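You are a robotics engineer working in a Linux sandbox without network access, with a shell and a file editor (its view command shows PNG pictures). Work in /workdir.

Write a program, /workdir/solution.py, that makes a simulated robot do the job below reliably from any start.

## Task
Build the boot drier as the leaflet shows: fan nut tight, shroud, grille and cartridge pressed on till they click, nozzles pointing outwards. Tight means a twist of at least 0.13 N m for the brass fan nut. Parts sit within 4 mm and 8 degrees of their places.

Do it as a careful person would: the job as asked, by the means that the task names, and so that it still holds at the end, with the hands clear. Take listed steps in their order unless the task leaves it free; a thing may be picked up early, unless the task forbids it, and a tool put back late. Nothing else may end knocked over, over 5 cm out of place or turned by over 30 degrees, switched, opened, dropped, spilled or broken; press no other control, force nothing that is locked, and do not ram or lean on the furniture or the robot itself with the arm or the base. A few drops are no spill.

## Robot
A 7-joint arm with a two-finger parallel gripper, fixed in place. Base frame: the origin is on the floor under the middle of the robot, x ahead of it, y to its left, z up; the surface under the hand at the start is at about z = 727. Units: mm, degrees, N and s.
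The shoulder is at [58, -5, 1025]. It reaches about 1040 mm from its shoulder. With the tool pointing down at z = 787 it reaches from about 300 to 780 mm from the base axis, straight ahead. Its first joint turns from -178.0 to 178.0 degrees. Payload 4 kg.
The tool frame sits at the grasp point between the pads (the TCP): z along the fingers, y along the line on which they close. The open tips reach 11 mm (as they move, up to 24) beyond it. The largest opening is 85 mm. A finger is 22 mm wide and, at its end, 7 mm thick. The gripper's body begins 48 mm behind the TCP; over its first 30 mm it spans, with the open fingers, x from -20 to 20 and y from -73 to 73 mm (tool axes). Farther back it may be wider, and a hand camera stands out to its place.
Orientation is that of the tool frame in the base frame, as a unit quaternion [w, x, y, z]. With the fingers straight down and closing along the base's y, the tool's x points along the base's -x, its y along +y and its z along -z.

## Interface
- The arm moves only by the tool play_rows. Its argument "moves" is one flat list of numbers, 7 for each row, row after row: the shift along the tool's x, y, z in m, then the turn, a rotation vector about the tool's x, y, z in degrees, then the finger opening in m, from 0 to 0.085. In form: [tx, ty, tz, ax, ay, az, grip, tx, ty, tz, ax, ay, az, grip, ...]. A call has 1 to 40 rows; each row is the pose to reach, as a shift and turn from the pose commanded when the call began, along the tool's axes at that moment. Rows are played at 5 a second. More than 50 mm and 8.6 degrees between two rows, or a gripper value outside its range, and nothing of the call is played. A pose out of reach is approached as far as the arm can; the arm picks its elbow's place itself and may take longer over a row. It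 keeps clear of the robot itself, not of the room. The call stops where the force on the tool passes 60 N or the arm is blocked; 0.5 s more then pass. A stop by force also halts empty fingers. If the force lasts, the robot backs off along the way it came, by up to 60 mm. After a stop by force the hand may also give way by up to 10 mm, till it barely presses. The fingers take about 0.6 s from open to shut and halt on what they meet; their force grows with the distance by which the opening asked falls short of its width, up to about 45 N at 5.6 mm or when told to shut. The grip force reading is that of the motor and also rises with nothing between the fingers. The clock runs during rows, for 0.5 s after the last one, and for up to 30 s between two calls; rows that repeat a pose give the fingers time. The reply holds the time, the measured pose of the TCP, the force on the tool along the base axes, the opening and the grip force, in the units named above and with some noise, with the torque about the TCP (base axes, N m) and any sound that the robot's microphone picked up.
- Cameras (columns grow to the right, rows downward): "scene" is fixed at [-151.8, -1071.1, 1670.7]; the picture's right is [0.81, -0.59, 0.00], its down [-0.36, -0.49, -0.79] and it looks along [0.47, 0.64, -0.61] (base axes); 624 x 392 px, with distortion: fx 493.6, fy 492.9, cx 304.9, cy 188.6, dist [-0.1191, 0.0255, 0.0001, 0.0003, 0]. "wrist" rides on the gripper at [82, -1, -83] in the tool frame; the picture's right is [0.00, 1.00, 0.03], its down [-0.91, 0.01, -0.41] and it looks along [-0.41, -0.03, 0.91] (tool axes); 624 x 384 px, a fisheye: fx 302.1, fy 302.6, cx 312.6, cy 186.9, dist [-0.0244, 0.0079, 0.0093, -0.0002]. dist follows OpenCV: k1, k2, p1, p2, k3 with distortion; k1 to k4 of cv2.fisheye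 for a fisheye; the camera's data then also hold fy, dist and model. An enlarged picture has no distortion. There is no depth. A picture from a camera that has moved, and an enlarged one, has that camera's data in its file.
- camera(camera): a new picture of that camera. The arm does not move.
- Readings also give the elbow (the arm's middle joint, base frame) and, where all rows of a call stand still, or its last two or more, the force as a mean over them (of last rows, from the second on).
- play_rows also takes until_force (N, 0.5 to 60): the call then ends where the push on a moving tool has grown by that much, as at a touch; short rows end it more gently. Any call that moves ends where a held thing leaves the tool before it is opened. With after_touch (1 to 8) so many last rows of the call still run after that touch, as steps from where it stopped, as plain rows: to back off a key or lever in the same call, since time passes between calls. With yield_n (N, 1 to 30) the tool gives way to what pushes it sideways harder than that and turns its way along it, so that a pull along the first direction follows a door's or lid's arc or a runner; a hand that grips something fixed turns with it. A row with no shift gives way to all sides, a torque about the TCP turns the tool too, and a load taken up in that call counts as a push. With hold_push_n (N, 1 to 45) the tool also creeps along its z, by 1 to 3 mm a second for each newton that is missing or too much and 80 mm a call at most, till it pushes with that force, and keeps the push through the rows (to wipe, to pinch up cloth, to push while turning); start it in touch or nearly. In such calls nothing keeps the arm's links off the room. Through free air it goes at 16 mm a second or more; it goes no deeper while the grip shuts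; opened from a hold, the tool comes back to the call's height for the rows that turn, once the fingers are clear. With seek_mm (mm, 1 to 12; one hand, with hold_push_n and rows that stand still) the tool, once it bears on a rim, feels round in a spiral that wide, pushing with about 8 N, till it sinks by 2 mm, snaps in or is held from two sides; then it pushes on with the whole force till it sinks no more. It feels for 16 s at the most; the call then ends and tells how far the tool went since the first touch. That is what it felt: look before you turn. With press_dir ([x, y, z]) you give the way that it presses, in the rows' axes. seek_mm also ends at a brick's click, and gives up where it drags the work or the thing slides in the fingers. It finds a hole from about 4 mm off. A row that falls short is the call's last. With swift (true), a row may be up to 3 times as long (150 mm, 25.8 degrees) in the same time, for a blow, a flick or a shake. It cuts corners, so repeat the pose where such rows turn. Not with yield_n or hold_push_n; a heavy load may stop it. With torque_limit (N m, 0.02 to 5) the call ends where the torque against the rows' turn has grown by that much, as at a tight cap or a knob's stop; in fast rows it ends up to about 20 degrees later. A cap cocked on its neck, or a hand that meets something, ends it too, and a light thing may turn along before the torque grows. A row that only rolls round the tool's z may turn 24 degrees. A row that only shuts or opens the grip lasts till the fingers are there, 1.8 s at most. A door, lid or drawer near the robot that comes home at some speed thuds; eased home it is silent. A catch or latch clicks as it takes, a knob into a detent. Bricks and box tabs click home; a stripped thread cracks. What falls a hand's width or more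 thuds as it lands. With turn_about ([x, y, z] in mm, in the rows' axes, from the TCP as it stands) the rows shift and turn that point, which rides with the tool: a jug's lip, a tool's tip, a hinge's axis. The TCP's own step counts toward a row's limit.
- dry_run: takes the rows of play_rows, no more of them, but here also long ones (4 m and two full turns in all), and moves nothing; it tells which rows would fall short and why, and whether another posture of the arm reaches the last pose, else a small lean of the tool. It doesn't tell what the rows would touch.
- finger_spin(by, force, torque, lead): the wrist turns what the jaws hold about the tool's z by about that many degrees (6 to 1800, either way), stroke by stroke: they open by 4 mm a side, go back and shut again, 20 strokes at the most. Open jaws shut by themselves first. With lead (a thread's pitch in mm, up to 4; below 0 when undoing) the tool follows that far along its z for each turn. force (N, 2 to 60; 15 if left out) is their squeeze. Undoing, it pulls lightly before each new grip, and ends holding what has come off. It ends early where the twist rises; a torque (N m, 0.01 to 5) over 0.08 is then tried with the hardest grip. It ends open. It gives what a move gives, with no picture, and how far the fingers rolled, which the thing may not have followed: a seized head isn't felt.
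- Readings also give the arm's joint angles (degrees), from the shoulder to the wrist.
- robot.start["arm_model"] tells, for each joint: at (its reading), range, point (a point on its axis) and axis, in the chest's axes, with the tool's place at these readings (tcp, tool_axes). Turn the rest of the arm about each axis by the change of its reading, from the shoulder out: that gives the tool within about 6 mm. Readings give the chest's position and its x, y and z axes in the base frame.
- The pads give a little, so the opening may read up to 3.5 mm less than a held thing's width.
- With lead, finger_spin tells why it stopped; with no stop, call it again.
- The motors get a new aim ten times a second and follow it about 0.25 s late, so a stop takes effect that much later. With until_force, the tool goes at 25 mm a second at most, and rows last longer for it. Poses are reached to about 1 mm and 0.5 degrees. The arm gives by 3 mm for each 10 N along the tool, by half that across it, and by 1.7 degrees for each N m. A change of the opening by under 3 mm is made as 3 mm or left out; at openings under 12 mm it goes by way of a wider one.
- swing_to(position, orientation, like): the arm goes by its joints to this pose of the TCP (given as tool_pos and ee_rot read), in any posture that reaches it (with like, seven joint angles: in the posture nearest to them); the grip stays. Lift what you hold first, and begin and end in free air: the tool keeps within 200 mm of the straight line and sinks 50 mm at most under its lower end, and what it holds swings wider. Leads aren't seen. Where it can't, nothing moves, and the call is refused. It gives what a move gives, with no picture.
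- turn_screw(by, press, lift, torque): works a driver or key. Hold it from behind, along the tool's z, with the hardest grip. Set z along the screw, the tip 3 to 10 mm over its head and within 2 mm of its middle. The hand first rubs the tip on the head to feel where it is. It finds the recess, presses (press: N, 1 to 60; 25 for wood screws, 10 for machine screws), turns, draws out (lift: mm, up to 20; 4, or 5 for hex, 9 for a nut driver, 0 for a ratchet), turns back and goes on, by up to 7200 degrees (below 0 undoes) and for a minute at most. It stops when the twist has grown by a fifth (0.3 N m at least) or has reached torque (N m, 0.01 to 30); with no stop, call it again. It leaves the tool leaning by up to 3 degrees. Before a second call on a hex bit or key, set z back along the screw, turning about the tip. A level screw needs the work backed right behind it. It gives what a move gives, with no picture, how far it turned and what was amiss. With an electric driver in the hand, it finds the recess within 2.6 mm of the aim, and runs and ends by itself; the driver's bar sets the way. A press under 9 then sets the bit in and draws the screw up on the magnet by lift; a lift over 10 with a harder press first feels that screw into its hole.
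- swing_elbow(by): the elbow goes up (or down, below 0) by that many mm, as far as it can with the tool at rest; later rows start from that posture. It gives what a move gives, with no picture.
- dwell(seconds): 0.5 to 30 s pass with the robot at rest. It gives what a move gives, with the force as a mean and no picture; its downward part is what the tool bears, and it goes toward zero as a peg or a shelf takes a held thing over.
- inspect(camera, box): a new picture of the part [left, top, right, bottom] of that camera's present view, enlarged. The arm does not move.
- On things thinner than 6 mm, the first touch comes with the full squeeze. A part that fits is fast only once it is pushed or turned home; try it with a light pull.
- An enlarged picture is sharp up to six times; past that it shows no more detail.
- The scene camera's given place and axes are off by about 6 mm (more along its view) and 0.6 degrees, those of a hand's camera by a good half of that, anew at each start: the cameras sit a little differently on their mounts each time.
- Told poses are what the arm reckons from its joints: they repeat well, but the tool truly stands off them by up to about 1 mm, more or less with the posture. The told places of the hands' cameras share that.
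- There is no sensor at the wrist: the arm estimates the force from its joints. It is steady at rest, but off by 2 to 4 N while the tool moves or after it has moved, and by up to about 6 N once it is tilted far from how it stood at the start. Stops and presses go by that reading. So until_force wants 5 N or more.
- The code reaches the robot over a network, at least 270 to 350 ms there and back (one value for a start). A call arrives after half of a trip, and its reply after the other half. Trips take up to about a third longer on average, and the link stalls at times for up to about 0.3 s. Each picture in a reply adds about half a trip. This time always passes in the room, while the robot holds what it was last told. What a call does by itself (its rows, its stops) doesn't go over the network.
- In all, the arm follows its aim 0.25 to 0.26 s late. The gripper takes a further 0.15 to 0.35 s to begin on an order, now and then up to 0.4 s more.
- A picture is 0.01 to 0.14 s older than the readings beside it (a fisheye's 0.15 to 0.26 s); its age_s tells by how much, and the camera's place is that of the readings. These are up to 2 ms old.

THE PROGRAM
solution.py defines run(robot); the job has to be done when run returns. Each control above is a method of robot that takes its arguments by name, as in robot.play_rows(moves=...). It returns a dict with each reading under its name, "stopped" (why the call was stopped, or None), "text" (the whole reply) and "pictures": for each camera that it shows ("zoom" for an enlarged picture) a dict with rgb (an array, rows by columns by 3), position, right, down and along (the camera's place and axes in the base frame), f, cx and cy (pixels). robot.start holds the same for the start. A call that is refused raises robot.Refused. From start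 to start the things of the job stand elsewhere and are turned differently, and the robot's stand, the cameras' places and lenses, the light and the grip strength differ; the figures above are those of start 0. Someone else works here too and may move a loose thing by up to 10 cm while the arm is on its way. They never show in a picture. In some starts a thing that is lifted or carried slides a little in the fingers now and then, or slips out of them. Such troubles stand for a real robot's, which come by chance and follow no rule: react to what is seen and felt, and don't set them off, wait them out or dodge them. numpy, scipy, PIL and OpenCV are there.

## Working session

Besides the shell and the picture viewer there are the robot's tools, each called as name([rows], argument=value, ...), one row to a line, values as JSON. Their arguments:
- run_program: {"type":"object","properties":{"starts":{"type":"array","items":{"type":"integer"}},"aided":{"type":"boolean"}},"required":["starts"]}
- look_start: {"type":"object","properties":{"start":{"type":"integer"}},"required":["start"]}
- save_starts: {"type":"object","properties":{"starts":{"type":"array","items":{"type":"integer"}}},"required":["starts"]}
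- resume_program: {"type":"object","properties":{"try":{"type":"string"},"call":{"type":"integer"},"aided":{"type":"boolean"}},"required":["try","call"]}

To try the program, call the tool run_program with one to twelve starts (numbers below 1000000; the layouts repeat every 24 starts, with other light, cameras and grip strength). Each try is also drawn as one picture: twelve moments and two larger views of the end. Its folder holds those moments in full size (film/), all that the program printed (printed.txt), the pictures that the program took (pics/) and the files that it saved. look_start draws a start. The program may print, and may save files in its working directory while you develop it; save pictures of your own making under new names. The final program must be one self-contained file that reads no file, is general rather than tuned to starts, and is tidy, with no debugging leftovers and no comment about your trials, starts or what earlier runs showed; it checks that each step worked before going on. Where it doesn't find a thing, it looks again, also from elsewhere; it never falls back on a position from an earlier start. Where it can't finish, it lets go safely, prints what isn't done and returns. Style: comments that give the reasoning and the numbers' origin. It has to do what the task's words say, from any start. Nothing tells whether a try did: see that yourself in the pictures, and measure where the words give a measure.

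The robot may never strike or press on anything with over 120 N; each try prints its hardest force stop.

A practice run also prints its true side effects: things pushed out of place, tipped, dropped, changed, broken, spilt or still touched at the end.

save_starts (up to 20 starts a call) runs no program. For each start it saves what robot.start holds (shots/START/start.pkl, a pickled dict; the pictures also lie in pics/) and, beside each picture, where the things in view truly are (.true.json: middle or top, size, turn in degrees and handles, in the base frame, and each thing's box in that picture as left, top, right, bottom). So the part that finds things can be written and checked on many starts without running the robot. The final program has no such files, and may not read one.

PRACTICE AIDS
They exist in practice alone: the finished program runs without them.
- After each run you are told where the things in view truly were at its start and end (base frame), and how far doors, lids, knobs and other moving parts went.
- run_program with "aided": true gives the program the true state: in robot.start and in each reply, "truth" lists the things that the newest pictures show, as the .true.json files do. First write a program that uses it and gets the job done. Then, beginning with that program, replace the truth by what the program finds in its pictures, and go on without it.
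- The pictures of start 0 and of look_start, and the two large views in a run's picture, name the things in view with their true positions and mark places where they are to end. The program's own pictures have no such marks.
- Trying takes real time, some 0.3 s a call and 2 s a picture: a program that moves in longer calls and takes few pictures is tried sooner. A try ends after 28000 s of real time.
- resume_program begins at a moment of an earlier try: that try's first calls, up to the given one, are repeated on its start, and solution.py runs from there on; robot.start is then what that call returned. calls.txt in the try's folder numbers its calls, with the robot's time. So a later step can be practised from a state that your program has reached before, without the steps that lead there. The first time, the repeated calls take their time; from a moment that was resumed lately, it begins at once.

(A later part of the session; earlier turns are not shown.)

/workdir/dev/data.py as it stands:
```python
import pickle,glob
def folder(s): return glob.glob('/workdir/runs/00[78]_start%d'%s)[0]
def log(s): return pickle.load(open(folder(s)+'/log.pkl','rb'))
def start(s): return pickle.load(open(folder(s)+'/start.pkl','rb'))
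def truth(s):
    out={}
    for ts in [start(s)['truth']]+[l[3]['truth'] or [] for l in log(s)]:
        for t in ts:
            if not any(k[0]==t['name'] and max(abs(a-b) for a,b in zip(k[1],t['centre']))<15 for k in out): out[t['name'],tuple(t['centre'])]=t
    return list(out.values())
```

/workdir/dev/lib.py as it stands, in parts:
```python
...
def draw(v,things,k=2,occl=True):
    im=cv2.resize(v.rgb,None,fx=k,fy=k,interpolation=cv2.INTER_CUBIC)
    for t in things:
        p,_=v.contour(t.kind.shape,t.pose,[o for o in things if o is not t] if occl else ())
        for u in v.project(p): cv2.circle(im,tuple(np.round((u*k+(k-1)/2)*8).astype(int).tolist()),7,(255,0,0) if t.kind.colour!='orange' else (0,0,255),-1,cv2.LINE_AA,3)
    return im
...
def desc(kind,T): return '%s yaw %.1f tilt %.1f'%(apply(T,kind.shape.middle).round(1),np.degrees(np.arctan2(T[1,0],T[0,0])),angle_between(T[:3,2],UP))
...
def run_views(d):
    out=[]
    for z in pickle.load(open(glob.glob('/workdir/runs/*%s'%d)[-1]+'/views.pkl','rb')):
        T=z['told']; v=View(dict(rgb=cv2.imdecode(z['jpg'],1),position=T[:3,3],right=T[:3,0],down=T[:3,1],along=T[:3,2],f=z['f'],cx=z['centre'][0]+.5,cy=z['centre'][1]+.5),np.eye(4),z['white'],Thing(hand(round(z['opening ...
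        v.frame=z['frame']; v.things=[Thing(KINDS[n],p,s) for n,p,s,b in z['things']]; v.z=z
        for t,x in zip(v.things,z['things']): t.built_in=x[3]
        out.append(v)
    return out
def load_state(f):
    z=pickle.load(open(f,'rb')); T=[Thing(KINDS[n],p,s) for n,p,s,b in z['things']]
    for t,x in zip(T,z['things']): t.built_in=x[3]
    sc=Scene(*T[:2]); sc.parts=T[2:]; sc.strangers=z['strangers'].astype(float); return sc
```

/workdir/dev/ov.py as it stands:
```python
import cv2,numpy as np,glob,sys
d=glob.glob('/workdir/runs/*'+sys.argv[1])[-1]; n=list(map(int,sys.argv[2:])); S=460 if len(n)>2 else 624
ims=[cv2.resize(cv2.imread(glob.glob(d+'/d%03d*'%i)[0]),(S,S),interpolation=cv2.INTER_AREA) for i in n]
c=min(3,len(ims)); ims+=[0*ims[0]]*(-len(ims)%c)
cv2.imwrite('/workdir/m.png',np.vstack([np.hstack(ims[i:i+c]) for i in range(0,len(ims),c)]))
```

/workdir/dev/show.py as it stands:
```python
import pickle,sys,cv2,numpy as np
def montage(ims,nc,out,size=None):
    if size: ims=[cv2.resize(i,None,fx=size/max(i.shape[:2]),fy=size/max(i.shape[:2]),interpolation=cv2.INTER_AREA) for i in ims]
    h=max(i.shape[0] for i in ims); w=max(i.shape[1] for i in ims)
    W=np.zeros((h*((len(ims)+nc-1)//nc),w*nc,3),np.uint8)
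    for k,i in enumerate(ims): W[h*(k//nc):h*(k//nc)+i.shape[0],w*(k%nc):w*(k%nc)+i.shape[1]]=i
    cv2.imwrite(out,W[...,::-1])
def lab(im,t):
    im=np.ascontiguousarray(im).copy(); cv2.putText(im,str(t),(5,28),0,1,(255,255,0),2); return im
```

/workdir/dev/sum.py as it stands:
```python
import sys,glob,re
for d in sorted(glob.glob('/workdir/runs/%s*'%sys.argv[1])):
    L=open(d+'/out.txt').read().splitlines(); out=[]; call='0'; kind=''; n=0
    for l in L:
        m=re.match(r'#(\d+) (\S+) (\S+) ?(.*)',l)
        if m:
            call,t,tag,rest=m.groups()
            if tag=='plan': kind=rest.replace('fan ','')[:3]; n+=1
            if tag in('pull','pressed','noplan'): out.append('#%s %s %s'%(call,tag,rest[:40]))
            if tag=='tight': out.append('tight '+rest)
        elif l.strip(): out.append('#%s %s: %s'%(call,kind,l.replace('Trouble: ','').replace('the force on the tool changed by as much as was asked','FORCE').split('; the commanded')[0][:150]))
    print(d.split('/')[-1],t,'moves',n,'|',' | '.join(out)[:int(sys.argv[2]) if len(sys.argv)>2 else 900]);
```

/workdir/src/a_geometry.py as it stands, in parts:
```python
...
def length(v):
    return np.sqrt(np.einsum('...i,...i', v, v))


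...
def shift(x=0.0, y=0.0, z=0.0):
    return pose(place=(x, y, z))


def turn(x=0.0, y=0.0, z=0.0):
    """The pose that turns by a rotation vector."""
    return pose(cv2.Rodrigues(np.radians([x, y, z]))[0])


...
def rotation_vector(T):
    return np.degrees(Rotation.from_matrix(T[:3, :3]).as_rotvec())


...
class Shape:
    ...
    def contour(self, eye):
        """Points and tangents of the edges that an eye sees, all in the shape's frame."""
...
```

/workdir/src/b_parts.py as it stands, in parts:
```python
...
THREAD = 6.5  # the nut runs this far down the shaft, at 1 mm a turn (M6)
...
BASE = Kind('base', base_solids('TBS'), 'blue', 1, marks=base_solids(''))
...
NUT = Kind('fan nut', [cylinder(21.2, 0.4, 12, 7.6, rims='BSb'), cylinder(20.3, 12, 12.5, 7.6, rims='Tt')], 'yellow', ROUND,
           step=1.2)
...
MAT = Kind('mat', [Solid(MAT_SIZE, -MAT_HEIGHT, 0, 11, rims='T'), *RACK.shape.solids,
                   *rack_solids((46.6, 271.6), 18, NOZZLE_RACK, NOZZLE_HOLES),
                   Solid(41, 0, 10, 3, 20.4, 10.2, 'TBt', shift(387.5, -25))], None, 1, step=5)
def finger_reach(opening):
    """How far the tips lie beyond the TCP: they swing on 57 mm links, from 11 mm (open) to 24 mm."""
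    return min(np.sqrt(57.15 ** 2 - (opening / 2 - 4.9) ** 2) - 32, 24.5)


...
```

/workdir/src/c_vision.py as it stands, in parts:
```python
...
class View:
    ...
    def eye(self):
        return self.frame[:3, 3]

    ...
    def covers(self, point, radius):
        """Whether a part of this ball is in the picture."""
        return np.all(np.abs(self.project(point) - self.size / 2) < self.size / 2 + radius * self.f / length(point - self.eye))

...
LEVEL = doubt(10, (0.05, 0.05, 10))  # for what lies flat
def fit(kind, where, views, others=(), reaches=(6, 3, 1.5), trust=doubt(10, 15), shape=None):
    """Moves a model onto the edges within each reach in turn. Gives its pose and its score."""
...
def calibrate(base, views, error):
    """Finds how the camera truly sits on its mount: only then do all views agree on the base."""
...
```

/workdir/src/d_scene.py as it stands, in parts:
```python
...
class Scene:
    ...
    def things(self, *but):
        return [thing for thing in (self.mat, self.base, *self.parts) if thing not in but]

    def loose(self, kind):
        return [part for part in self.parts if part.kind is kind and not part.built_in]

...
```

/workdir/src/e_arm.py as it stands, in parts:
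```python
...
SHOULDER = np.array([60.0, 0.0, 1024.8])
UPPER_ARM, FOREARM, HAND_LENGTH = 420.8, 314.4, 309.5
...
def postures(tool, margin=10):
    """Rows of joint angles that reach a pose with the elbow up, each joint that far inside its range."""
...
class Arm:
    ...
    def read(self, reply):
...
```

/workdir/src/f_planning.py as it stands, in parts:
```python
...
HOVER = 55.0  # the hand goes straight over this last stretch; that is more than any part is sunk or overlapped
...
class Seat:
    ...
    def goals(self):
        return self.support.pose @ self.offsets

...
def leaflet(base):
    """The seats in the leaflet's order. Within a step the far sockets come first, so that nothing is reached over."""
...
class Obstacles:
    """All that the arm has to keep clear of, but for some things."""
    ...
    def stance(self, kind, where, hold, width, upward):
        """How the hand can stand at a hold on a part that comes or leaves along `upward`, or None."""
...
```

```bash
cd /workdir
grep -v "REFUSED\| off \| held " runs/018_start72/out.txt | sed -n '/plan nozzle/,$p' | cut -c1-170 | head -90
```

```text
#582 1402s/1410 plan nozzle 0.68 34 3.83 7.58 56 56 long duct
#588 1422s/1421 069_pick v99 0.64 [-0.28 -0.8  -0.09] 0.44
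#596 1437s/1433 070_seat v100 0.67 [ 0.15 -0.43 -0.  ] [ 0.02 -0.02  0.32]
#600 1442s/1437 071_seat v101 0.66 [-0.23 -2.54 -0.02] [ 1.55 -0.02 -0.63]
#608 1462s/1472 072_done v102 0.75 [-1.8   0.29 -0.43] [ 0.33 -0.98 -0.01]
#608 1462s/1481 plan nozzle 3.24 32 30.09 60.01 54 54 mat
#613 1480s/1489 073_pick v103 0.65 [-0.01 -0.81 -0.17] 0.39
Trouble: there is no clear way for the arm
#623 1522s/1535 074_seat v104 0.0 [0. 0. 0.] [0. 0. 0.]
Trouble: the mat is not where it was seen
#626 1526s/1541 075_seat v105 0.0 [0. 0. 0.] [0. 0. 0.]
Trouble: the mat is not where it was seen
#645 1569s/1582 update 3 base 0.84 mat 0.67  MISSING ['nozzle']
#659 1601s/1605 update 3 base 0.84 mat 0.67  MISSING ['nozzle']
#674 1635s/1623 update 3 base 0.84 mat 0.67  MISSING []
#674 1635s/1630 plan nozzle 3.26 32 37.62 52.53 54 54 mat
#681 1660s/1642 076_pick v115 0.76 [-0.06 -0.91 -0.35] 0.72
#692 1694s/1680 077_seat v116 0.0 [0. 0. 0.] [0. 0. 0.]
Trouble: the mat is not where it was seen
#695 1697s/1683 078_seat v117 0.0 [0. 0. 0.] [0. 0. 0.]
Trouble: the mat is not where it was seen
#714 1740s/1717 update 3 base 0.84 mat 0.67  MISSING []
#728 1769s/1730 update 3 base 0.84 mat 0.67  MISSING []
#728 1769s/1739 plan nozzle 3.91 32 37.23 52.53 54 54 mat
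#735 1804s/1759 079_pick v124 0.77 [ 0.28 -1.13  0.2 ] 0.45
#745 1840s/1802 080_seat v125 0.0 [0. 0. 0.] [0. 0. 0.]
Trouble: the mat is not where it was seen
#748 1844s/1806 081_seat v126 0.0 [0. 0. 0.] [0. 0. 0.]
Trouble: the mat is not where it was seen
#767 1885s/1839 update 3 base 0.84 mat 0.67  MISSING []
#781 1913s/1854 update 3 base 0.84 mat 0.67  MISSING []
#781 1913s/1866 plan nozzle 3.42 32 29.81 60.03 54 54 mat
#790 1947s/1884 082_pick v133 0.84 [ 0.7  -0.67  0.05] 0.22
#802 1980s/1921 083_seat v134 0.81 [ 0.37  0.17 -0.01] [ 0.   -0.   -0.09]
#805 1982s/1924 084_seat v135 0.66 [-0.37 -0.32 -0.  ] [ 0.   -0.    0.01]
#809 1987s/1928 085_seat v136 0.72 [ 0.21  0.22 -0.02] [ 0.   -0.   -0.08]
#816 1999s/1942 086_done v137 0.71 [-0.44 -0.01  1.24] [-0.07  3.07  0.69]
#816 1999s/1945 plan nozzle 0.88 34 3.07 0.73 56 56 short duct
#823 2019s/1956 087_pick v138 0.74 [0.2  0.03 0.05] 0.73
#831 2041s/1978 088_seat v139 0.65 [ 0.12 -0.04  0.  ] [-0.92 -0.6   0.32]
#835 2046s/1984 089_seat v140 0.61 [-0.2  -0.12 -0.  ] [0.04 0.28 0.49]
#842 2059s/2005 090_done v141 0.76 [-0.11  0.83  0.14] [ 0.4   0.39 -0.17]
#842 2059s/2014 plan nozzle 6.89 32 21.16 75.04 54 54 mat
#848 2079s/2025 091_pick v142 0.77 [ 0.44 -0.2  -0.21] 0.53
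#860 2117s/2070 092_seat v143 0.73 [ 0.23 -0.38 -0.  ] [ 0.   -0.01  0.08]
#863 2120s/2073 093_seat v144 0.76 [ 0.25 -0.08  0.04] [-0.01 -0.01  0.02]
#867 2125s/2077 094_seat v145 0.8 [-0.14  0.59  0.01] [-0.   -0.01 -0.12]
#875 2145s/2116 095_done v146 0.73 [-0.45  1.27  1.19] [-0.3   2.92  0.98]
#875 2145s/2117 plan nozzle 0.55 34 2.96 0.3 56 56 long duct
#883 2168s/2134 096_pick v147 0.75 [0.05 0.14 0.07] 1.22
#891 2183s/2149 097_seat v148 0.69 [-0.65  0.14 -0.  ] [ 0.09 -0.09 -0.88]
#895 2188s/2154 098_seat v149 0.76 [-0.13  0.27 -0.  ] [-0.02 -0.    0.38]
#902 2199s/2172 099_done v150 0.82 [-0.17 -0.07  0.21] [0.1  0.54 0.24]
#902 2199s/2175 plan nozzle 1.18 32 7.9 7.45 54 54 mat
#908 2216s/2184 100_pick v151 0.77 [-1.3   0.13 -0.02] 0.29
#926 2253s/2224 101_done v154 0.78 [ 0.41  0.15 -0.25] [-0.18 -0.09 -0.79]
#926 2253s/2227 plan nozzle 2.94 32 37.38 52.57 54 54 mat
#931 2266s/2235 102_pick v155 0.74 [0.06 0.25 0.07] 0.53
Trouble: the nozzle is not in the fingers as it should be
Trouble: the nozzle is not in the fingers as it should be
Trouble: the nozzle is not in the fingers as it should be
Trouble: the nozzle is not in the fingers as it should be
#970 2357s/2337 update 3 base 0.84 mat 0.67  MISSING []
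#984 2387s/2353 update 3 base 0.84 mat 0.67  MISSING []
#984 2387s/2358 plan nozzle 5.03 32 21.74 75.07 54 54 mat
#992 2414s/2376 103_pick v166 0.76 [ 0.65 -0.04 -0.25] 0.52
#1004 2455s/2425 104_seat v167 0.77 [-1.6   0.01 -0.01] [ 0.   -0.   -0.01]
#1007 2458s/2429 105_seat v168 0.72 [-0.23  0.4  -0.03] [ 0.01 -0.   -0.  ]
#1011 2463s/2434 106_seat v169 0.76 [ 0.26 -0.13  0.02] [-0.01 -0.01 -0.1 ]
#1017 2473s/2447 107_done v170 0.74 [-0.48  0.13  1.2 ] [-0.07  2.97  1.1 ]
#1017 2473s/2448 plan nozzle 0.56 34 2.98 0.77 56 56 short duct
#1025 2495s/2464 108_pick v171 0.75 [0.08 0.   0.07] 1.09
#1033 2513s/2483 109_seat v172 0.66 [-0.73 -0.21 -0.  ] [0.99 0.61 0.42]
#1037 2517s/2487 110_seat v173 0.68 [-0.22  0.01 -0.  ] [ 0.56 -0.41 -0.71]
#1044 2528s/2505 111_done v174 0.83 [-0.38 -0.5   0.38] [-0.04  0.99 -0.16]
#1055 2549s/2517 base 0.47 [-1.53  1.39 -1.79] [-1.03  0.48 -0.04]
#1055 2549s/2517 built shroud 0.16 [-0.74  3.78 -0.05] 0.0
#1055 2549s/2517 built cartridge 0.57 [ 4.3  -2.28 -0.09] 0.0
#1055 2549s/2517 built grille 0.68 [-0.04  4.53 -0.03] 0.01
#1055 2549s/2517 built drip dish 0.55 [-0.25  2.62 -0.03] 0.37
#1055 2549s/2517 built drip dish 0.58 [ 0.67 -2.89 -0.01] 0.04
#1055 2549s/2517 built drip dish 0.57 [ 1.03 -2.76 -0.01] 0.74
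#1055 2549s/2517 built drip dish 0.72 [-0.31  2.98 -0.04] 0.17
#1055 2549s/2517 built long duct 0.5 [-0.4  -2.68 -0.1 ] 2.72
#1055 2549s/2517 built long duct 0.64 [-1.    2.41 -0.04] 1.44
#1055 2549s/2517 built long duct 0.51 [-0.96  1.51 -0.03] 1.27
#1055 2549s/2517 built long duct 0.68 [ 0.92  2.82 -0.05] 1.26
#1055 2549s/2517 built short duct 0.54 [ 1.18  4.31 -0.09] 2.36
#1055 2549s/2517 built short duct 0.42 [ 0.4  -3.37 -0.08] 1.47
#1055 2549s/2518 built nozzle 0.49 [-1.17 -5.07  0.42] 1.24
```

View /workdir/runs/018_start72/film.png

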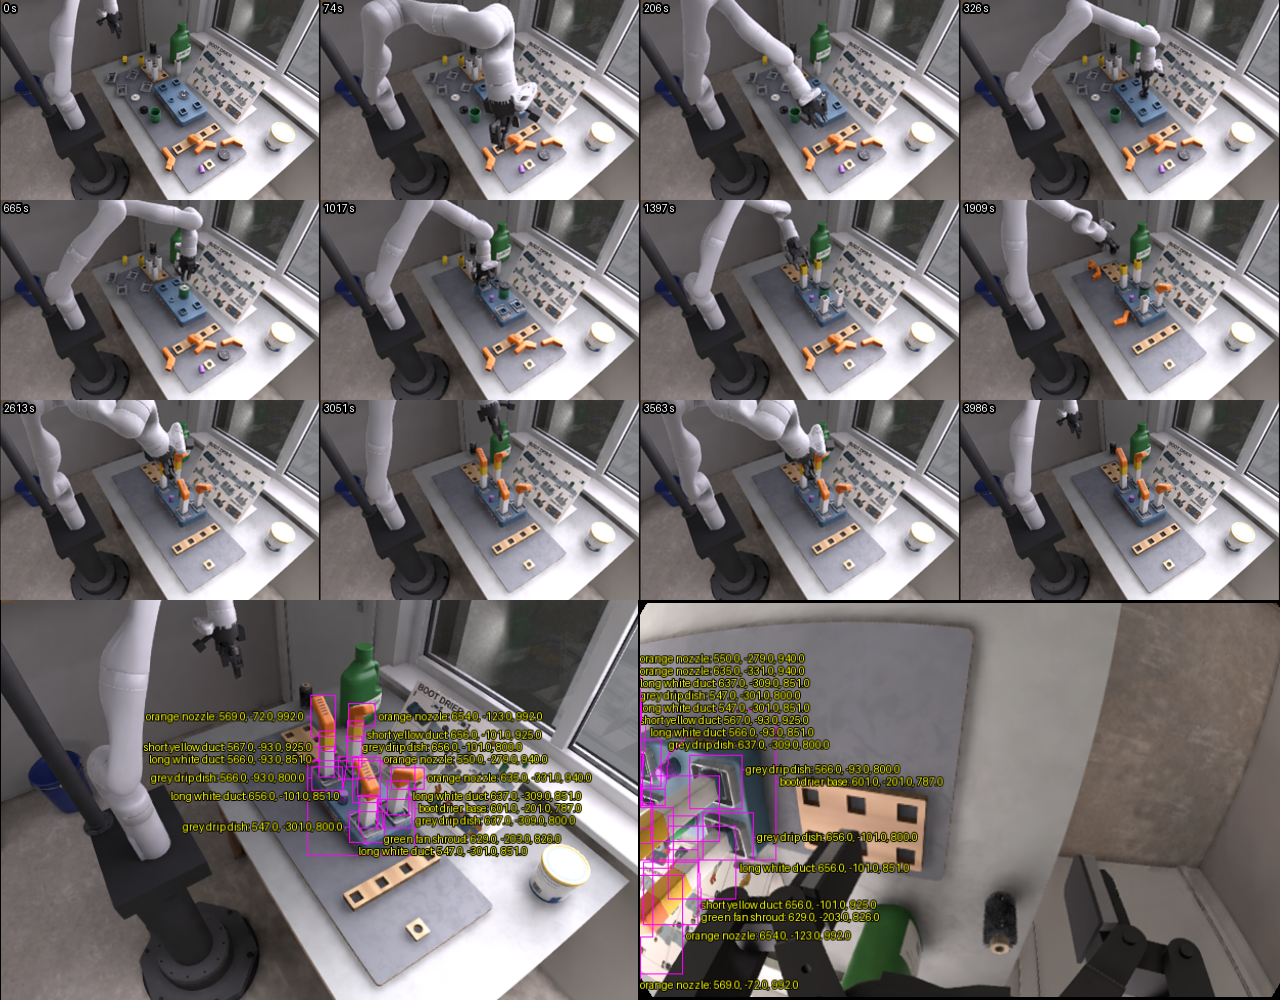

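```bash
cd /workdir && cat > /tmp/a.py <<'EOF'
exec(open('dev/lib.py').read())
V=run_views('018_start72')
ims=[]
for i in (104,116,156,157,134,143):
    v=V[i]; ims.append(cv2.resize(draw(v,v.things,1),(460,460)))
    m=v.things[0]; print(i,len(v.contour(MAT.marks,m.pose,v.things[1:])[0]), v.covers(m.middle,.7*MAT.shape.radius))
cv2.imwrite('m.png',np.vstack([np.hstack(ims[:3]),np.hstack(ims[3:])])[...,::-1])
EOF
OMP_NUM_THREADS=1 python /tmp/a.py; grep -v "REFUSED\| off " runs/018_start72/out.txt | sed -n '/102_pick/,/#984/p' | cut -c1-150; sed -n '/^931 /,/^958 /p' runs/018_start72/moves.txt | cut -c1-260 | head -12;  grep "^93[2-9]" runs/018_start72/moves.txt | cut -c1-260
```

```text
104 62 False
116 86 False
156 90 False
157 88 False
134 153 True
143 193 True
#931 2266s/2235 102_pick v155 0.74 [0.06 0.25 0.07] 0.53
#942 2301s/2286 held 0.12 0.27 [-1.36 -0.3   3.57] [ -0.27 -25.57   0.1 ]
Trouble: the nozzle is not in the fingers as it should be
#945 2305s/2292 held 0.13 0.28 [-1.31 -0.61  3.45] [ -0.14 -25.33   0.22]
Trouble: the nozzle is not in the fingers as it should be
#948 2310s/2297 held 0.13 0.28 [-1.18 -0.6   3.26] [ -0.14 -25.48   0.16]
Trouble: the nozzle is not in the fingers as it should be
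#951 2314s/2303 held 0.14 0.28 [-1.53 -0.59  3.78] [ -0.16 -25.37   0.27]
Trouble: the nozzle is not in the fingers as it should be
#970 2357s/2337 update 3 base 0.84 mat 0.67  MISSING []
#984 2387s/2353 update 3 base 0.84 mat 0.67  MISSING []
932 2267.6 play_rows {} 1 [ 0.13 -0.05  2.8  -0.2  -0.25 -0.43 54.  ] -> [377.7, -297.6, 817.8] F [0.9, -2.8, -0.3] T [0.3, 0.08, 0.17] 54.4 q [-68.  40.   1. 113. -55.  48. -38.] {}
933 2270.5 play_rows {'until_force': 10} 11 [ 0.   -0.   52.25  0.    0.    0.   54.  ] -> [406.4, -282.0, 776.7] F [0.8, -4.5, -0.1] T [0.43, -0.01, 0.35] 54.4 q [-66.  46.  -3. 114. -62.  41. -33.] {}
934 2272.1 play_rows {} 1 [0. 0. 0. 0. 0. 0. 0.] -> [406.3, -282.2, 777.0] F [0.7, -4.4, 2.8] T [0.46, -0.02, 0.35] 32.0 q [-66.  46.  -2. 114. -62.  41. -33.] {}
935 2275.1 play_rows {'until_force': 30} 11 [-33.09   0.61 -42.93   0.     0.     0.     0.  ] -> [406.8, -282.9, 830.6] F [2.0, -3.5, -1.3] T [0.42, 0.2, 0.26] 32.0 q [-64.  39.   0. 113. -57.  47. -42.] {}
936 2287.5 swing_to   -> [299.8, -208.7, 1030.8] F [1.0, -4.1, -0.8] T [0.4, 0.01, 0.24] 32.0 q [-74.   5.   2. 117. -38.  73. -60.] {}
937 2290.9 swing_to   -> [491.8, -146.1, 1024.2] F [0.5, -4.9, -1.2] T [0.52, -0.08, 0.34] 32.0 q [-40.   6.  -1. 120. -55.  39. -19.] {}
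938 2294.8 swing_to   -> [579.4, 6.7, 1031.2] F [0.2, -4.3, -0.9] T [0.42, -0.18, 0.35] 32.0 q [ -2.   7.  -0. 124. -66.   5.  16.] {}
939 2298.4 swing_to   -> [657.0, 183.2, 891.8] F [0.7, -6.6, -0.7] T [0.58, -0.14, 0.72] 32.0 q [ 29.  38.   0. 115. -52. -32.  27.] {}
```

View /workdir/m.png

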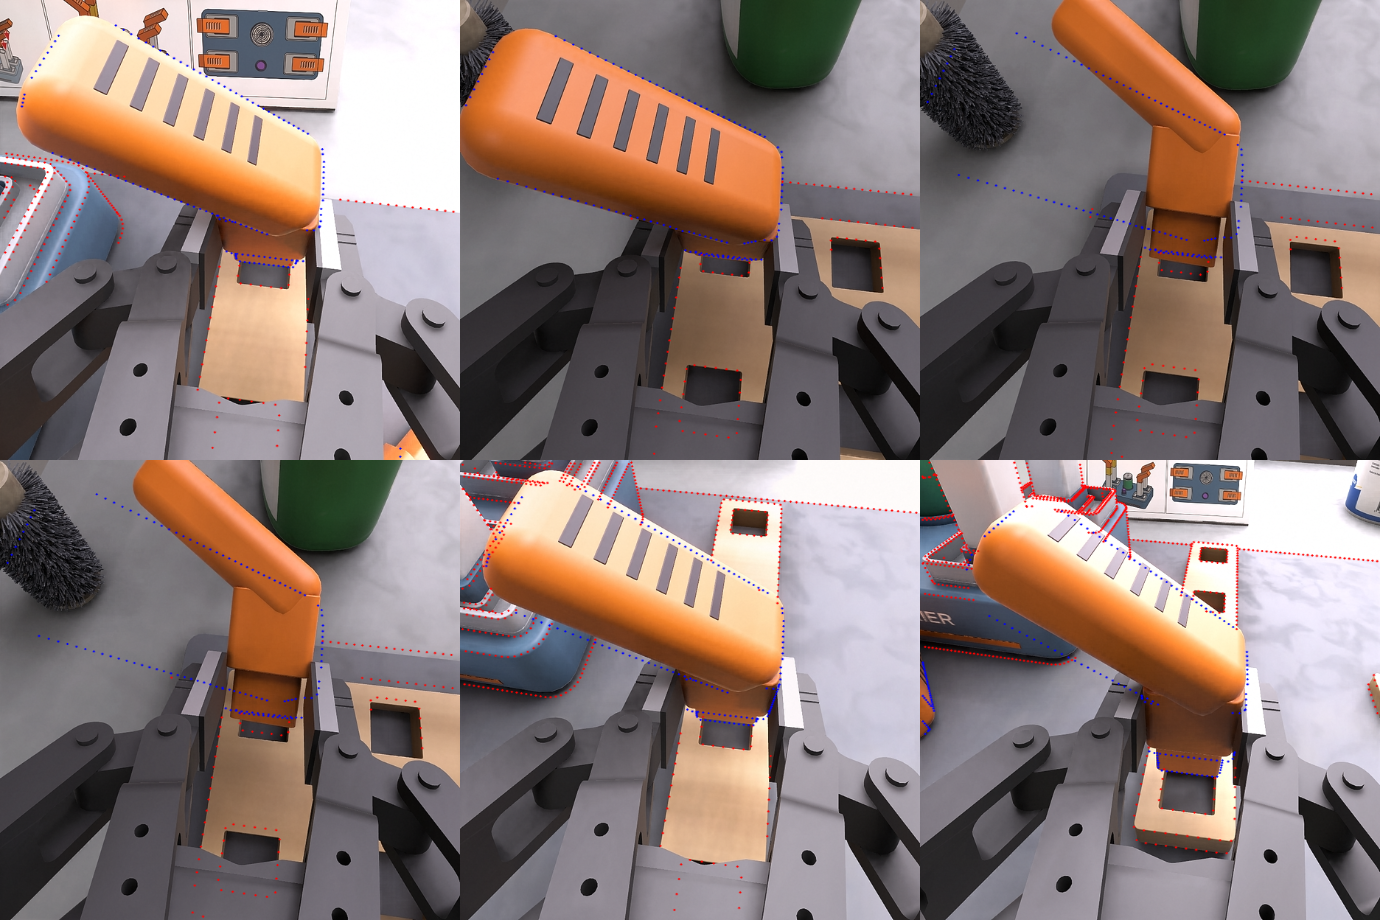

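```bash
cd /workdir && cat > dev/held.py <<'EOF'
import sys,glob,re,numpy as np
for d in sorted(glob.glob('/workdir/runs/%s*'%sys.argv[1])):
    plan='';n=0;first=False
    for l in open(d+'/out.txt'):
        if ' plan ' in l: plan=l.split(' plan ')[1].strip(); n+=1; first=True
        if ' held ' in l and l[0]=='#':
            a,b=[np.array(x.split(),float) for x in re.findall(r'\[([^\]]*)\]',l)]
            if np.abs(a).max()>2.5 or np.abs(b).max()>3: print(d[-3:],l.split()[0],first,plan,'|',l.split(' held ')[1].strip())
            first=False
    print(d[-3:],n)
EOF
python dev/held.py 018; python dev/ov.py 018_start72 102 103 91
```

```text
t72 #429 True long duct 0.55 32 0.12 0.19 54 54 base | 0.7 0.7 [-1.47 -0.37  2.87] [ 0.02 -0.52 -0.06]
t72 #860 True nozzle 6.89 32 21.16 75.04 54 54 mat | 0.68 0.68 [ 0.   -1.02 -0.34] [-0.08 -3.5   0.14]
t72 #942 True nozzle 2.94 32 37.38 52.57 54 54 mat | 0.12 0.27 [-1.36 -0.3   3.57] [ -0.27 -25.57   0.1 ]
t72 #945 False nozzle 2.94 32 37.38 52.57 54 54 mat | 0.13 0.28 [-1.31 -0.61  3.45] [ -0.14 -25.33   0.22]
t72 #948 False nozzle 2.94 32 37.38 52.57 54 54 mat | 0.13 0.28 [-1.18 -0.6   3.26] [ -0.14 -25.48   0.16]
t72 #951 False nozzle 2.94 32 37.38 52.57 54 54 mat | 0.14 0.28 [-1.53 -0.59  3.78] [ -0.16 -25.37   0.27]
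t72 30
t73 3
t75 #657 True grille 3.04 58 44.61 44.94 80 80 base | 0.77 0.77 [-3.61  0.21  2.37] [-0.46  0.72 -0.45]
t75 #987 True long duct 0.69 32 16.61 14.94 54 54 base | 0.72 0.72 [-3.76  4.41  0.01] [-2.46 -1.62 -0.72]
t75 22
t77 0
t85 12
t94 22
```

View /workdir/m.png

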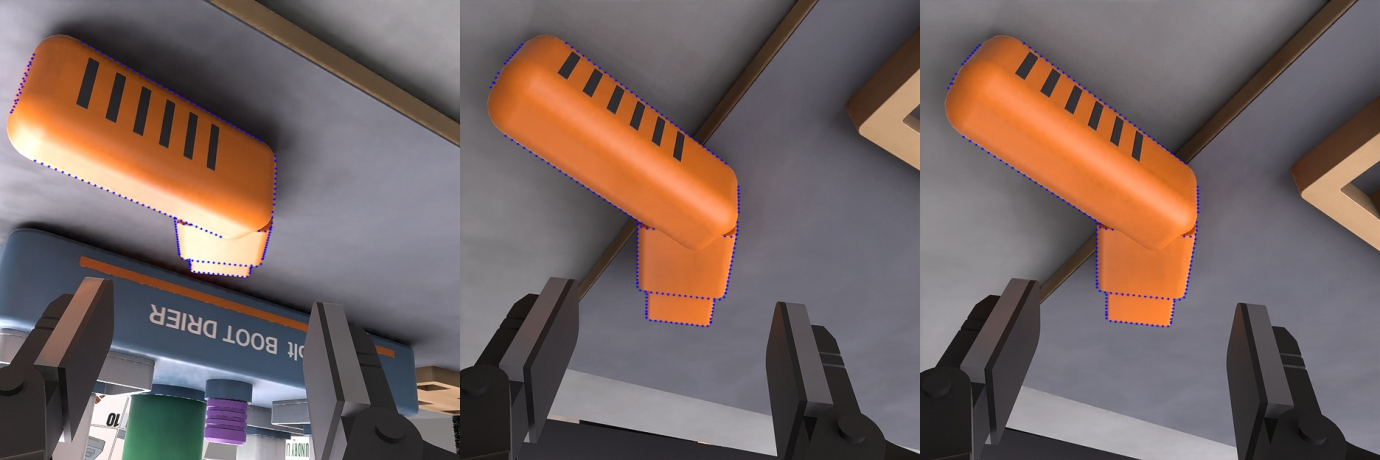

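```bash
cd /workdir && cat > /tmp/a.py <<'EOF'
exec(open('dev/lib.py').read())
V=run_views('018_start77'); print(len(V))
mat,base=V[3].things[:2]; print(desc(MAT,mat.pose),mat.score,desc(BASE,base.pose),base.score)
views,close=V[3:18],V[18:23]
err,sc=calibrate(base,close,np.eye(4)); print(err[:3,3],rotation_vector(err),sc,desc(BASE,base.pose))
for v in views: v.frame=v.told@err
mat.pose,ms=fit(MAT,mat.pose,views,[base],(15,10,6,3,2),LEVEL); print(desc(MAT,mat.pose),ms)
ims=[cv2.resize(draw(v,[mat,base],1),(460,460)) for v in (V[0],V[1],V[2],views[4],views[10],close[2])]
cv2.imwrite('m.png',np.vstack([np.hstack(ims[:3]),np.hstack(ims[3:])])[...,::-1])
EOF
OMP_NUM_THREADS=1 python /tmp/a.py
```

```text
69
[621.2 -42.5 742.7] yaw -105.8 tilt 0.1 0.6457653875071451 [722.7 -57.4 784.8] yaw -14.0 tilt 1.2 0.7332904357891636
[ 2.91  0.78 -0.76] [-0.03 -0.13  0.65] 0.6983562972831614 [722.3 -60.6 787.2] yaw -14.8 tilt 1.1
[620.6 -44.9 742.7] yaw -106.0 tilt 0.0 0.3026312103402568
```

View /workdir/m.png

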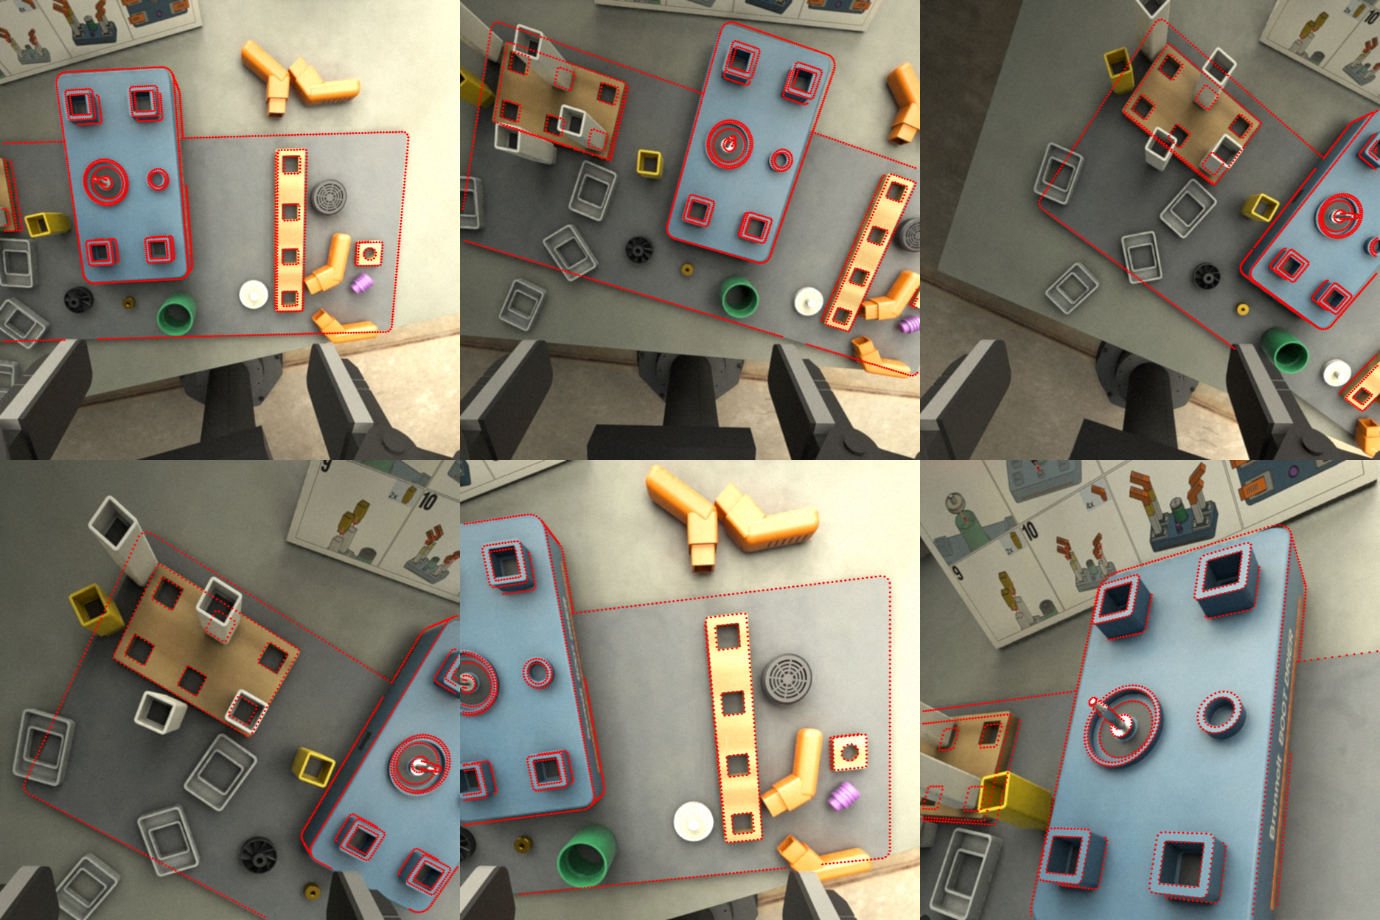

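```bash
cd /workdir && cat > /tmp/a.py <<'EOF'
exec(open('dev/lib.py').read())
sc=load_state('runs/018_start73/state173.pkl'); seats=leaflet(sc.base); seat=seats[1]; nut=sc.loose(NUT)[0]
ob=Obstacles(sc,nut); hold=shift(z=3.5 - THREAD + finger_reach(21.5)) @ turn(y=180)
print(desc(BASE,sc.base.pose), seat.upward, seat.goals[0][:3,3])
for g in seat.goals[::-2]:
    st=ob.stance(NUT,g,hold,21.5,seat.upward); T=g@hold
    print(st and (round(st.cost,1),st.joints.round()), len(postures(T)), len(postures(shift(*seat.upward*HOVER)@T)), length(T[:3,3]-HAND_LENGTH*T[:3,2]-SHOULDER))
EOF
OMP_NUM_THREADS=1 python /tmp/a.py; sed -i "s/        elif l.strip():/        elif l.startswith('REFUSED'): ref+=1\n        elif l.strip():/; s/kind=''; n=0/kind=''; n=ref=0/; s/'moves',n,/'moves',n,'ref',ref,/" dev/sum.py; python dev/sum.py 018_start75 2500
```

```text
[727.3 -31.4 794.9] yaw -74.5 tilt 4.0 [0.07 0.01 1.  ] [757.17 -23.5  836.36]
None 0 0 733.9978469185778
None 0 0 733.9978469185778
None 0 0 733.9978469185778
None 0 0 733.9978469185779
None 0 0 733.9978469185778
None 0 0 733.9978469185778
None 0 0 733.9978469185778
None 0 0 733.9978469185778
None 0 0 733.9978469185778
None 0 0 733.9978469185778
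None 0 0 733.9978469185778
None 0 0 733.9978469185778
018_start75 2820s/2842 moves 22 ref 64 | #315 nut: the fan nut has slipped out of the fingers | tight 17 [] | #433 shr: the shroud is not where it was seen | #562 car: the base is not where it was seen | #607 car: there is no clear way for the arm | #744 noplan drip dish | #880 dri: the drip dish has slipped out of the fingers | #904 lon: the long duct is not where it was seen | #1052 lon: there is no clear way for the arm | #1052 lon: there is no clear way for the arm | #1052 lon: there is no clear way for the arm | #1052 lon: there is no clear way for the arm | #1052 lon: there is no clear way for the arm | #1052 lon: there is no clear way for the arm | #1052 lon: there is no clear way for the arm | #1052 lon: there is no clear way for the arm | #1052 lon: there is no clear way for the arm | #1052 lon: there is no clear way for the arm | #1052 lon: Giving up: too many tries | #1052 lon: there is no clear way for the arm | #1052 lon: there is no clear way for the arm | #1052 lon: there is no clear way for the arm | #1052 lon: there is no clear way for the arm | #1052 lon: there is no clear way for the arm | #1052 lon: Giving up: too many tries | #1052 lon: Not fitted: long duct, short duct, short duct, nozzle, nozzle, nozzle, nozzle.
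```

```bash
cd /workdir && grep -v "REFUSED\| off " runs/018_start75/out.txt | sed -n '/plan cartridge/,/plan long/p' | cut -c1-150 | head -70
```

```text
#519 1454s/1427 plan cartridge 2.05 26 6.52 7.44 32 48 mat
#524 1481s/1439 022_pick v109 0.59 [0.44 3.99 0.04] 0.32
#532 1507s/1459 held 0.74 0.74 [ 0.62  0.36 -2.1 ] [ 0.01  0.53 -0.05]
#536 1512s/1463 held 0.75 0.75 [ 0.36  0.01 -0.2 ] [-0.    0.19  0.  ]
#543 1523s/1472 023_done v112 0.71 [-0.   -0.38  0.74] [ 0.19  0.   -0.  ]
#543 1523s/1472 plan cartridge 2.32 26 22.56 67.35 48 48 base
#549 1545s/1486 024_pick v113 0.69 [ 0.21 -0.21 -0.  ] 0.31
#558 1569s/1505 held 0.52 0.52 [-0.37  0.49  0.18] [ 0.01 -0.13 -0.03]
#558 1569s/1505 025_seat v114 0.56 [-1.06 -1.77 -0.07] [-0.01 -0.01  0.47]
#562 1576s/1513 held 0.5 0.5 [-0.11 -0.13  0.22] [ 0.01 -0.13 -0.02]
#562 1576s/1513 026_seat v115 0.28 [-3.44 -2.74 -0.03] [-0.   -0.    0.21]
Trouble: the base is not where it was seen
#569 1593s/1531 held 0.63 0.63 [-0.57 -0.42  1.75] [ 0.05 -1.62 -0.12]
#573 1600s/1539 held 0.64 0.64 [-0.76 -0.11  0.41] [ 0.02 -0.66 -0.05]
#580 1611s/1549 027_done v118 0.64 [-0.   -0.57 -0.42] [ 0.02  0.   -0.  ]
#591 1636s/1563 base 0.73 [-1.01  1.58 -0.19] [ 0.06  0.01 -0.47]
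#591 1636s/1563 built shroud 0.6 [-0.47 -0.09 -0.04] 0.0
#591 1636s/1563 built filter 0.68 [-0.01 -0.21  0.02] 0.0
#601 1656s/1587 update 3 base 0.74 mat 0.41 gri 0.61 dri 0.55 sho 0.49 noz 0.63 noz 0.56 dri 0.65 noz 0.64 car 0.43 lon 0.62 lon 0.43 MISSING []
#601 1656s/1588 plan cartridge 2.18 26 30.45 59.92 48 48 base
#607 1681s/1599 028_pick v125 0.74 [ 0.2   0.64 -0.01] 0.24
Trouble: there is no clear way for the arm
#618 1715s/1630 held 0.58 0.58 [-0.12 -0.05  0.77] [0.05 0.56 0.08]
#618 1715s/1630 029_seat v126 0.61 [-0.58  0.86 -0.05] [0.02 0.01 0.02]
#622 1721s/1639 held 0.58 0.58 [-0.04  0.07  0.55] [0.01 0.95 0.02]
#622 1721s/1639 030_seat v127 0.56 [-0.36  0.22 -0.06] [ 0.02  0.01 -0.01]
#630 1740s/1668 031_done v128 0.65 [-1.8  -0.38 -0.  ] [ 0. -0. -0.]
#644 1769s/1697 update 3 base 0.74 mat 0.41 dri 0.55 sho 0.49 noz 0.63 noz 0.58 dri 0.65 car 0.58 lon 0.62 lon 0.43 MISSING []
#644 1769s/1699 plan grille 3.04 58 44.61 44.94 80 80 base
#648 1792s/1710 032_pick v132 0.58 [-0.69 -1.6  -0.03] 1.28
#657 1819s/1736 held 0.77 0.77 [-3.61  0.21  2.37] [-0.46  0.72 -0.45]
#657 1819s/1736 033_seat v133 0.74 [ 1.42 -1.23 -0.06] [ 0.01  0.   -0.03]
#661 1824s/1741 held 0.79 0.79 [-0.15 -0.01  0.16] [-0.42  0.5  -0.41]
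#661 1824s/1741 034_seat v134 0.75 [ 0.17  0.19 -0.04] [0.   0.   0.01]
#669 1842s/1771 035_done v135 0.82 [-0.07 -0.05 -0.02] [ 0.   -0.   -0.01]
#669 1842s/1773 plan drip dish 1.67 58 5.41 7.46 80 80 base
#675 1863s/1785 036_pick v136 0.72 [0.89 1.01 0.03] 0.78
#683 1888s/1809 held 0.84 0.84 [ 0.88  0.19 -1.36] [-0.49  1.12 -0.09]
#683 1888s/1809 037_seat v137 0.68 [ 0.05 -0.33 -0.01] [0.   0.   0.06]
#687 1894s/1814 held 0.86 0.86 [-0.29 -0.16 -0.35] [-0.22  0.16 -0.02]
#687 1894s/1814 038_seat v138 0.72 [-0.03  0.18 -0.02] [ 0.   -0.    0.02]
#694 1905s/1824 039_done v139 0.81 [-0.77 -0.33 -0.01] [-0.    0.    0.09]
#694 1905s/1825 plan drip dish 0.55 58 1.05 0.13 80 80 base
#700 1918s/1833 040_pick v140 0.82 [ 0.96  1.37 -0.01] 0.39
#708 1936s/1848 held 0.8 0.8 [-0.17 -0.35  0.12] [ 0.31 -0.28 -0.21]
#708 1936s/1848 041_seat v141 0.71 [ 1.49 -0.24 -0.01] [-0. -0. -0.]
#712 1941s/1853 held 0.81 0.81 [-0.29  0.47  0.26] [-0.02 -0.13 -0.04]
#712 1941s/1853 042_seat v142 0.73 [-0.18  0.03 -0.05] [-0.01 -0.    0.03]
#719 1953s/1864 043_done v143 0.78 [-0.37 -0.05  0.  ] [-0.   -0.   -0.15]
#719 1953s/1864 plan drip dish 0.74 58 11.57 14.96 80 80 base
#725 1968s/1874 044_pick v144 0.78 [ 0.98  0.98 -0.03] 0.58
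#733 1986s/1887 held 0.8 0.8 [-0.61  0.57  1.05] [-0.41 -0.39 -0.  ]
#733 1986s/1887 045_seat v145 0.77 [-1.87  0.35 -0.02] [0.   0.   0.06]
#737 1991s/1891 held 0.81 0.81 [ 0.14 -0.25 -0.01] [-0.   -0.02 -0.04]
#737 1991s/1891 046_seat v146 0.74 [ 0.17  0.35 -0.04] [ 0.01  0.   -0.05]
#744 2002s/1902 047_done v147 0.74 [-0.47  0.38 -0.03] [-0.    0.   -0.01]
#744 2002s/1904 noplan drip dish
#752 2020s/1925 update 2 base 0.74 mat 0.41 sho 0.49 noz 0.63 noz 0.58 lon 0.62 lon 0.43 MISSING ['drip dish']
#758 2041s/1945 update 2 base 0.74 mat 0.41 sho 0.49 noz 0.63 noz 0.58 lon 0.62 lon 0.43 MISSING ['drip dish']
#764 2066s/1969 update 2 base 0.74 mat 0.41 sho 0.49 noz 0.63 noz 0.58 lon 0.62 lon 0.43 MISSING ['drip dish']
#775 2094s/1995 update 3 base 0.74 mat 0.41 sho 0.49 noz 0.63 noz 0.58 lon 0.62 lon 0.43 MISSING ['drip dish']
#786 2125s/2022 update 3 base 0.74 mat 0.41 sho 0.49 noz 0.63 noz 0.58 lon 0.62 lon 0.43 MISSING ['drip dish']
#794 2151s/2044 update 2 base 0.74 mat 0.41 sho 0.49 noz 0.63 noz 0.58 lon 0.62 lon 0.43 MISSING ['drip dish']
#802 2176s/2065 update 2 base 0.74 mat 0.41 sho 0.49 noz 0.63 noz 0.58 lon 0.62 lon 0.43 MISSING ['drip dish']
#812 2204s/2093 update 3 base 0.74 mat 0.41 sho 0.49 noz 0.63 noz 0.58 lon 0.62 lon 0.43 MISSING ['drip dish']
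#859 2284s/2222 update 15 base 0.74 mat 0.41 sho 0.43 lon 0.46 sho 0.45 noz 0.53 noz 0.55 lon 0.47 lon 0.54 noz 0.51 noz 0.51 dri 0.53 lon 0.49 MISSIN
#873 2345s/2268 update 3 base 0.74 mat 0.41 sho 0.43 lon 0.46 sho 0.45 noz 0.53 noz 0.55 lon 0.47 lon 0.54 noz 0.51 noz 0.51 dri 0.64 lon 0.49 MISSING
#873 2345s/2269 plan drip dish 3.1 3 0.39 0.14 13 9 base
#880 2376s/2285 048_pick v185 0.66 [0.63 0.12 0.39] 0.76
Trouble: the drip dish has slipped out of the fingers
```

```bash
cd /workdir && python dev/ov.py 018_start75 24 25 26 29 30 31; grep -v "REFUSED\| off " runs/018_start75/out.txt | sed -n '/048_pick/,/#1052/p' | grep -v " seat \|_seat\|held" | cut -c1-150 | head -24; grep "^88[0-6] " runs/018_start75/moves.txt | cut -c1-300
```

```text
#880 2376s/2285 048_pick v185 0.66 [0.63 0.12 0.39] 0.76
Trouble: the drip dish has slipped out of the fingers
#898 2412s/2328 update 3 base 0.74 mat 0.41 sho 0.43 sho 0.45 noz 0.53 noz 0.55 lon 0.47 lon 0.54 noz 0.51 noz 0.51 lon 0.49 lon 0.52 MISSING []
#898 2412s/2328 plan long duct 1.47 32 40.79 37.44 54 54 mat
#904 2446s/2346 049_pick v189 0.08 [0.59 1.3  0.04] 1.05
Trouble: the long duct is not where it was seen
#915 2470s/2359 base 0.7 [0.32 0.21 0.37] [ 0.06 -0.08 -0.09]
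#915 2470s/2359 built shroud 0.21 [-0.7   0.11  0.  ] 0.0
#915 2470s/2359 built cartridge 0.56 [ 0.85 -0.64 -0.03] 0.01
#915 2470s/2359 built grille 0.67 [ 0.1   0.32 -0.03] 0.0
#915 2470s/2359 built drip dish 0.68 [0.37 0.29 0.01] 0.06
#915 2470s/2359 built drip dish 0.61 [-0.21  0.19 -0.  ] 0.12
#915 2470s/2359 built drip dish 0.69 [-0.04 -0.24  0.  ] 0.15
#926 2492s/2394 update 3 base 0.74 mat 0.41 sho 0.43 sho 0.55 noz 0.53 noz 0.55 lon 0.65 noz 0.51 noz 0.51 lon 0.49 MISSING []
#926 2492s/2394 plan drip dish 0.77 58 15.88 7.48 80 80 base
#932 2532s/2413 050_pick v196 0.82 [ 0.44  0.01 -0.02] 0.33
#951 2575s/2456 053_done v199 0.74 [-0.17 -0.78 -0.03] [-0.    0.    0.09]
#951 2575s/2457 plan long duct 0.67 32 14.81 14.93 54 54 base
#956 2588s/2464 054_pick v200 0.66 [ 1.76 -0.12 -0.01] 0.61
#976 2625s/2501 057_done v203 0.63 [-3.52 -4.28  0.06] [-2.2   1.53  0.02]
#976 2625s/2501 plan long duct 0.69 32 16.61 14.94 54 54 base
#980 2629s/2504 058_pick v204 0.57 [-0.28  0.34 -0.02] 0.56
#998 2658s/2536 061_done v207 0.62 [0.31 3.31 0.02] [ 1.73 -0.2   0.16]
#998 2658s/2536 plan long duct 0.61 32 7.76 7.44 54 54 base
881 2377.2 play_rows {} 1 [ 0.04  0.73  2.36  0.59  0.48 -0.07 13.  ] -> [422.0, 237.4, 804.7] F [-0.8, 0.6, 1.6] T [-0.28, -0.1, 0.02] 12.8 q [ 32.  36.  -1. 108.   0.  36. -23.] {}
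882 2380.2 play_rows {'until_force': 10} 11 [ 0.    0.   52.25  0.    0.    0.   13.  ] -> [421.8, 237.7, 751.8] F [0.5, 0.6, 2.1] T [-0.07, 0.01, 0.02] 12.8 q [ 32.  42.  -1. 110.   0.  28. -24.] {}
883 2381.9 play_rows {} 1 [0. 0. 0. 0. 0. 0. 0.] -> [421.8, 237.7, 752.1] F [1.0, 0.2, 1.8] T [-0.07, 0.1, 0.02] 2.7 q [ 32.  42.  -1. 110.   1.  28. -23.] {}
884 2384.9 play_rows {'until_force': 30} 11 [  0.14  -0.37 -54.68   0.     0.     0.     0.  ] -> [421.9, 237.8, 807.4] F [-0.2, 1.8, -0.1] T [-0.34, 0.07, 0.0] 2.7 q [ 32.  35.  -1. 108.   1.  37. -23.] {}
885 2387.2 swing_to   -> [422.1, 238.0, 867.9] F [-0.2, 1.6, -0.6] T [-0.26, -0.04, -0.09] 0.0 q [ 32.  29.  -1. 104.   0.  46. -23.] {'stopped': 'the held thing left the tool; the commanded pose is now the measured one'}
886 2389.0 play_rows {} 1 [ 0.  0.  0.  0.  0.  0. 85.] -> [422.1, 237.9, 867.7] F [-0.2, 1.7, -0.4] T [-0.29, -0.03, -0.09] 85.3 q [ 32.  29.  -1. 104.   0.  46. -23.] {}
```

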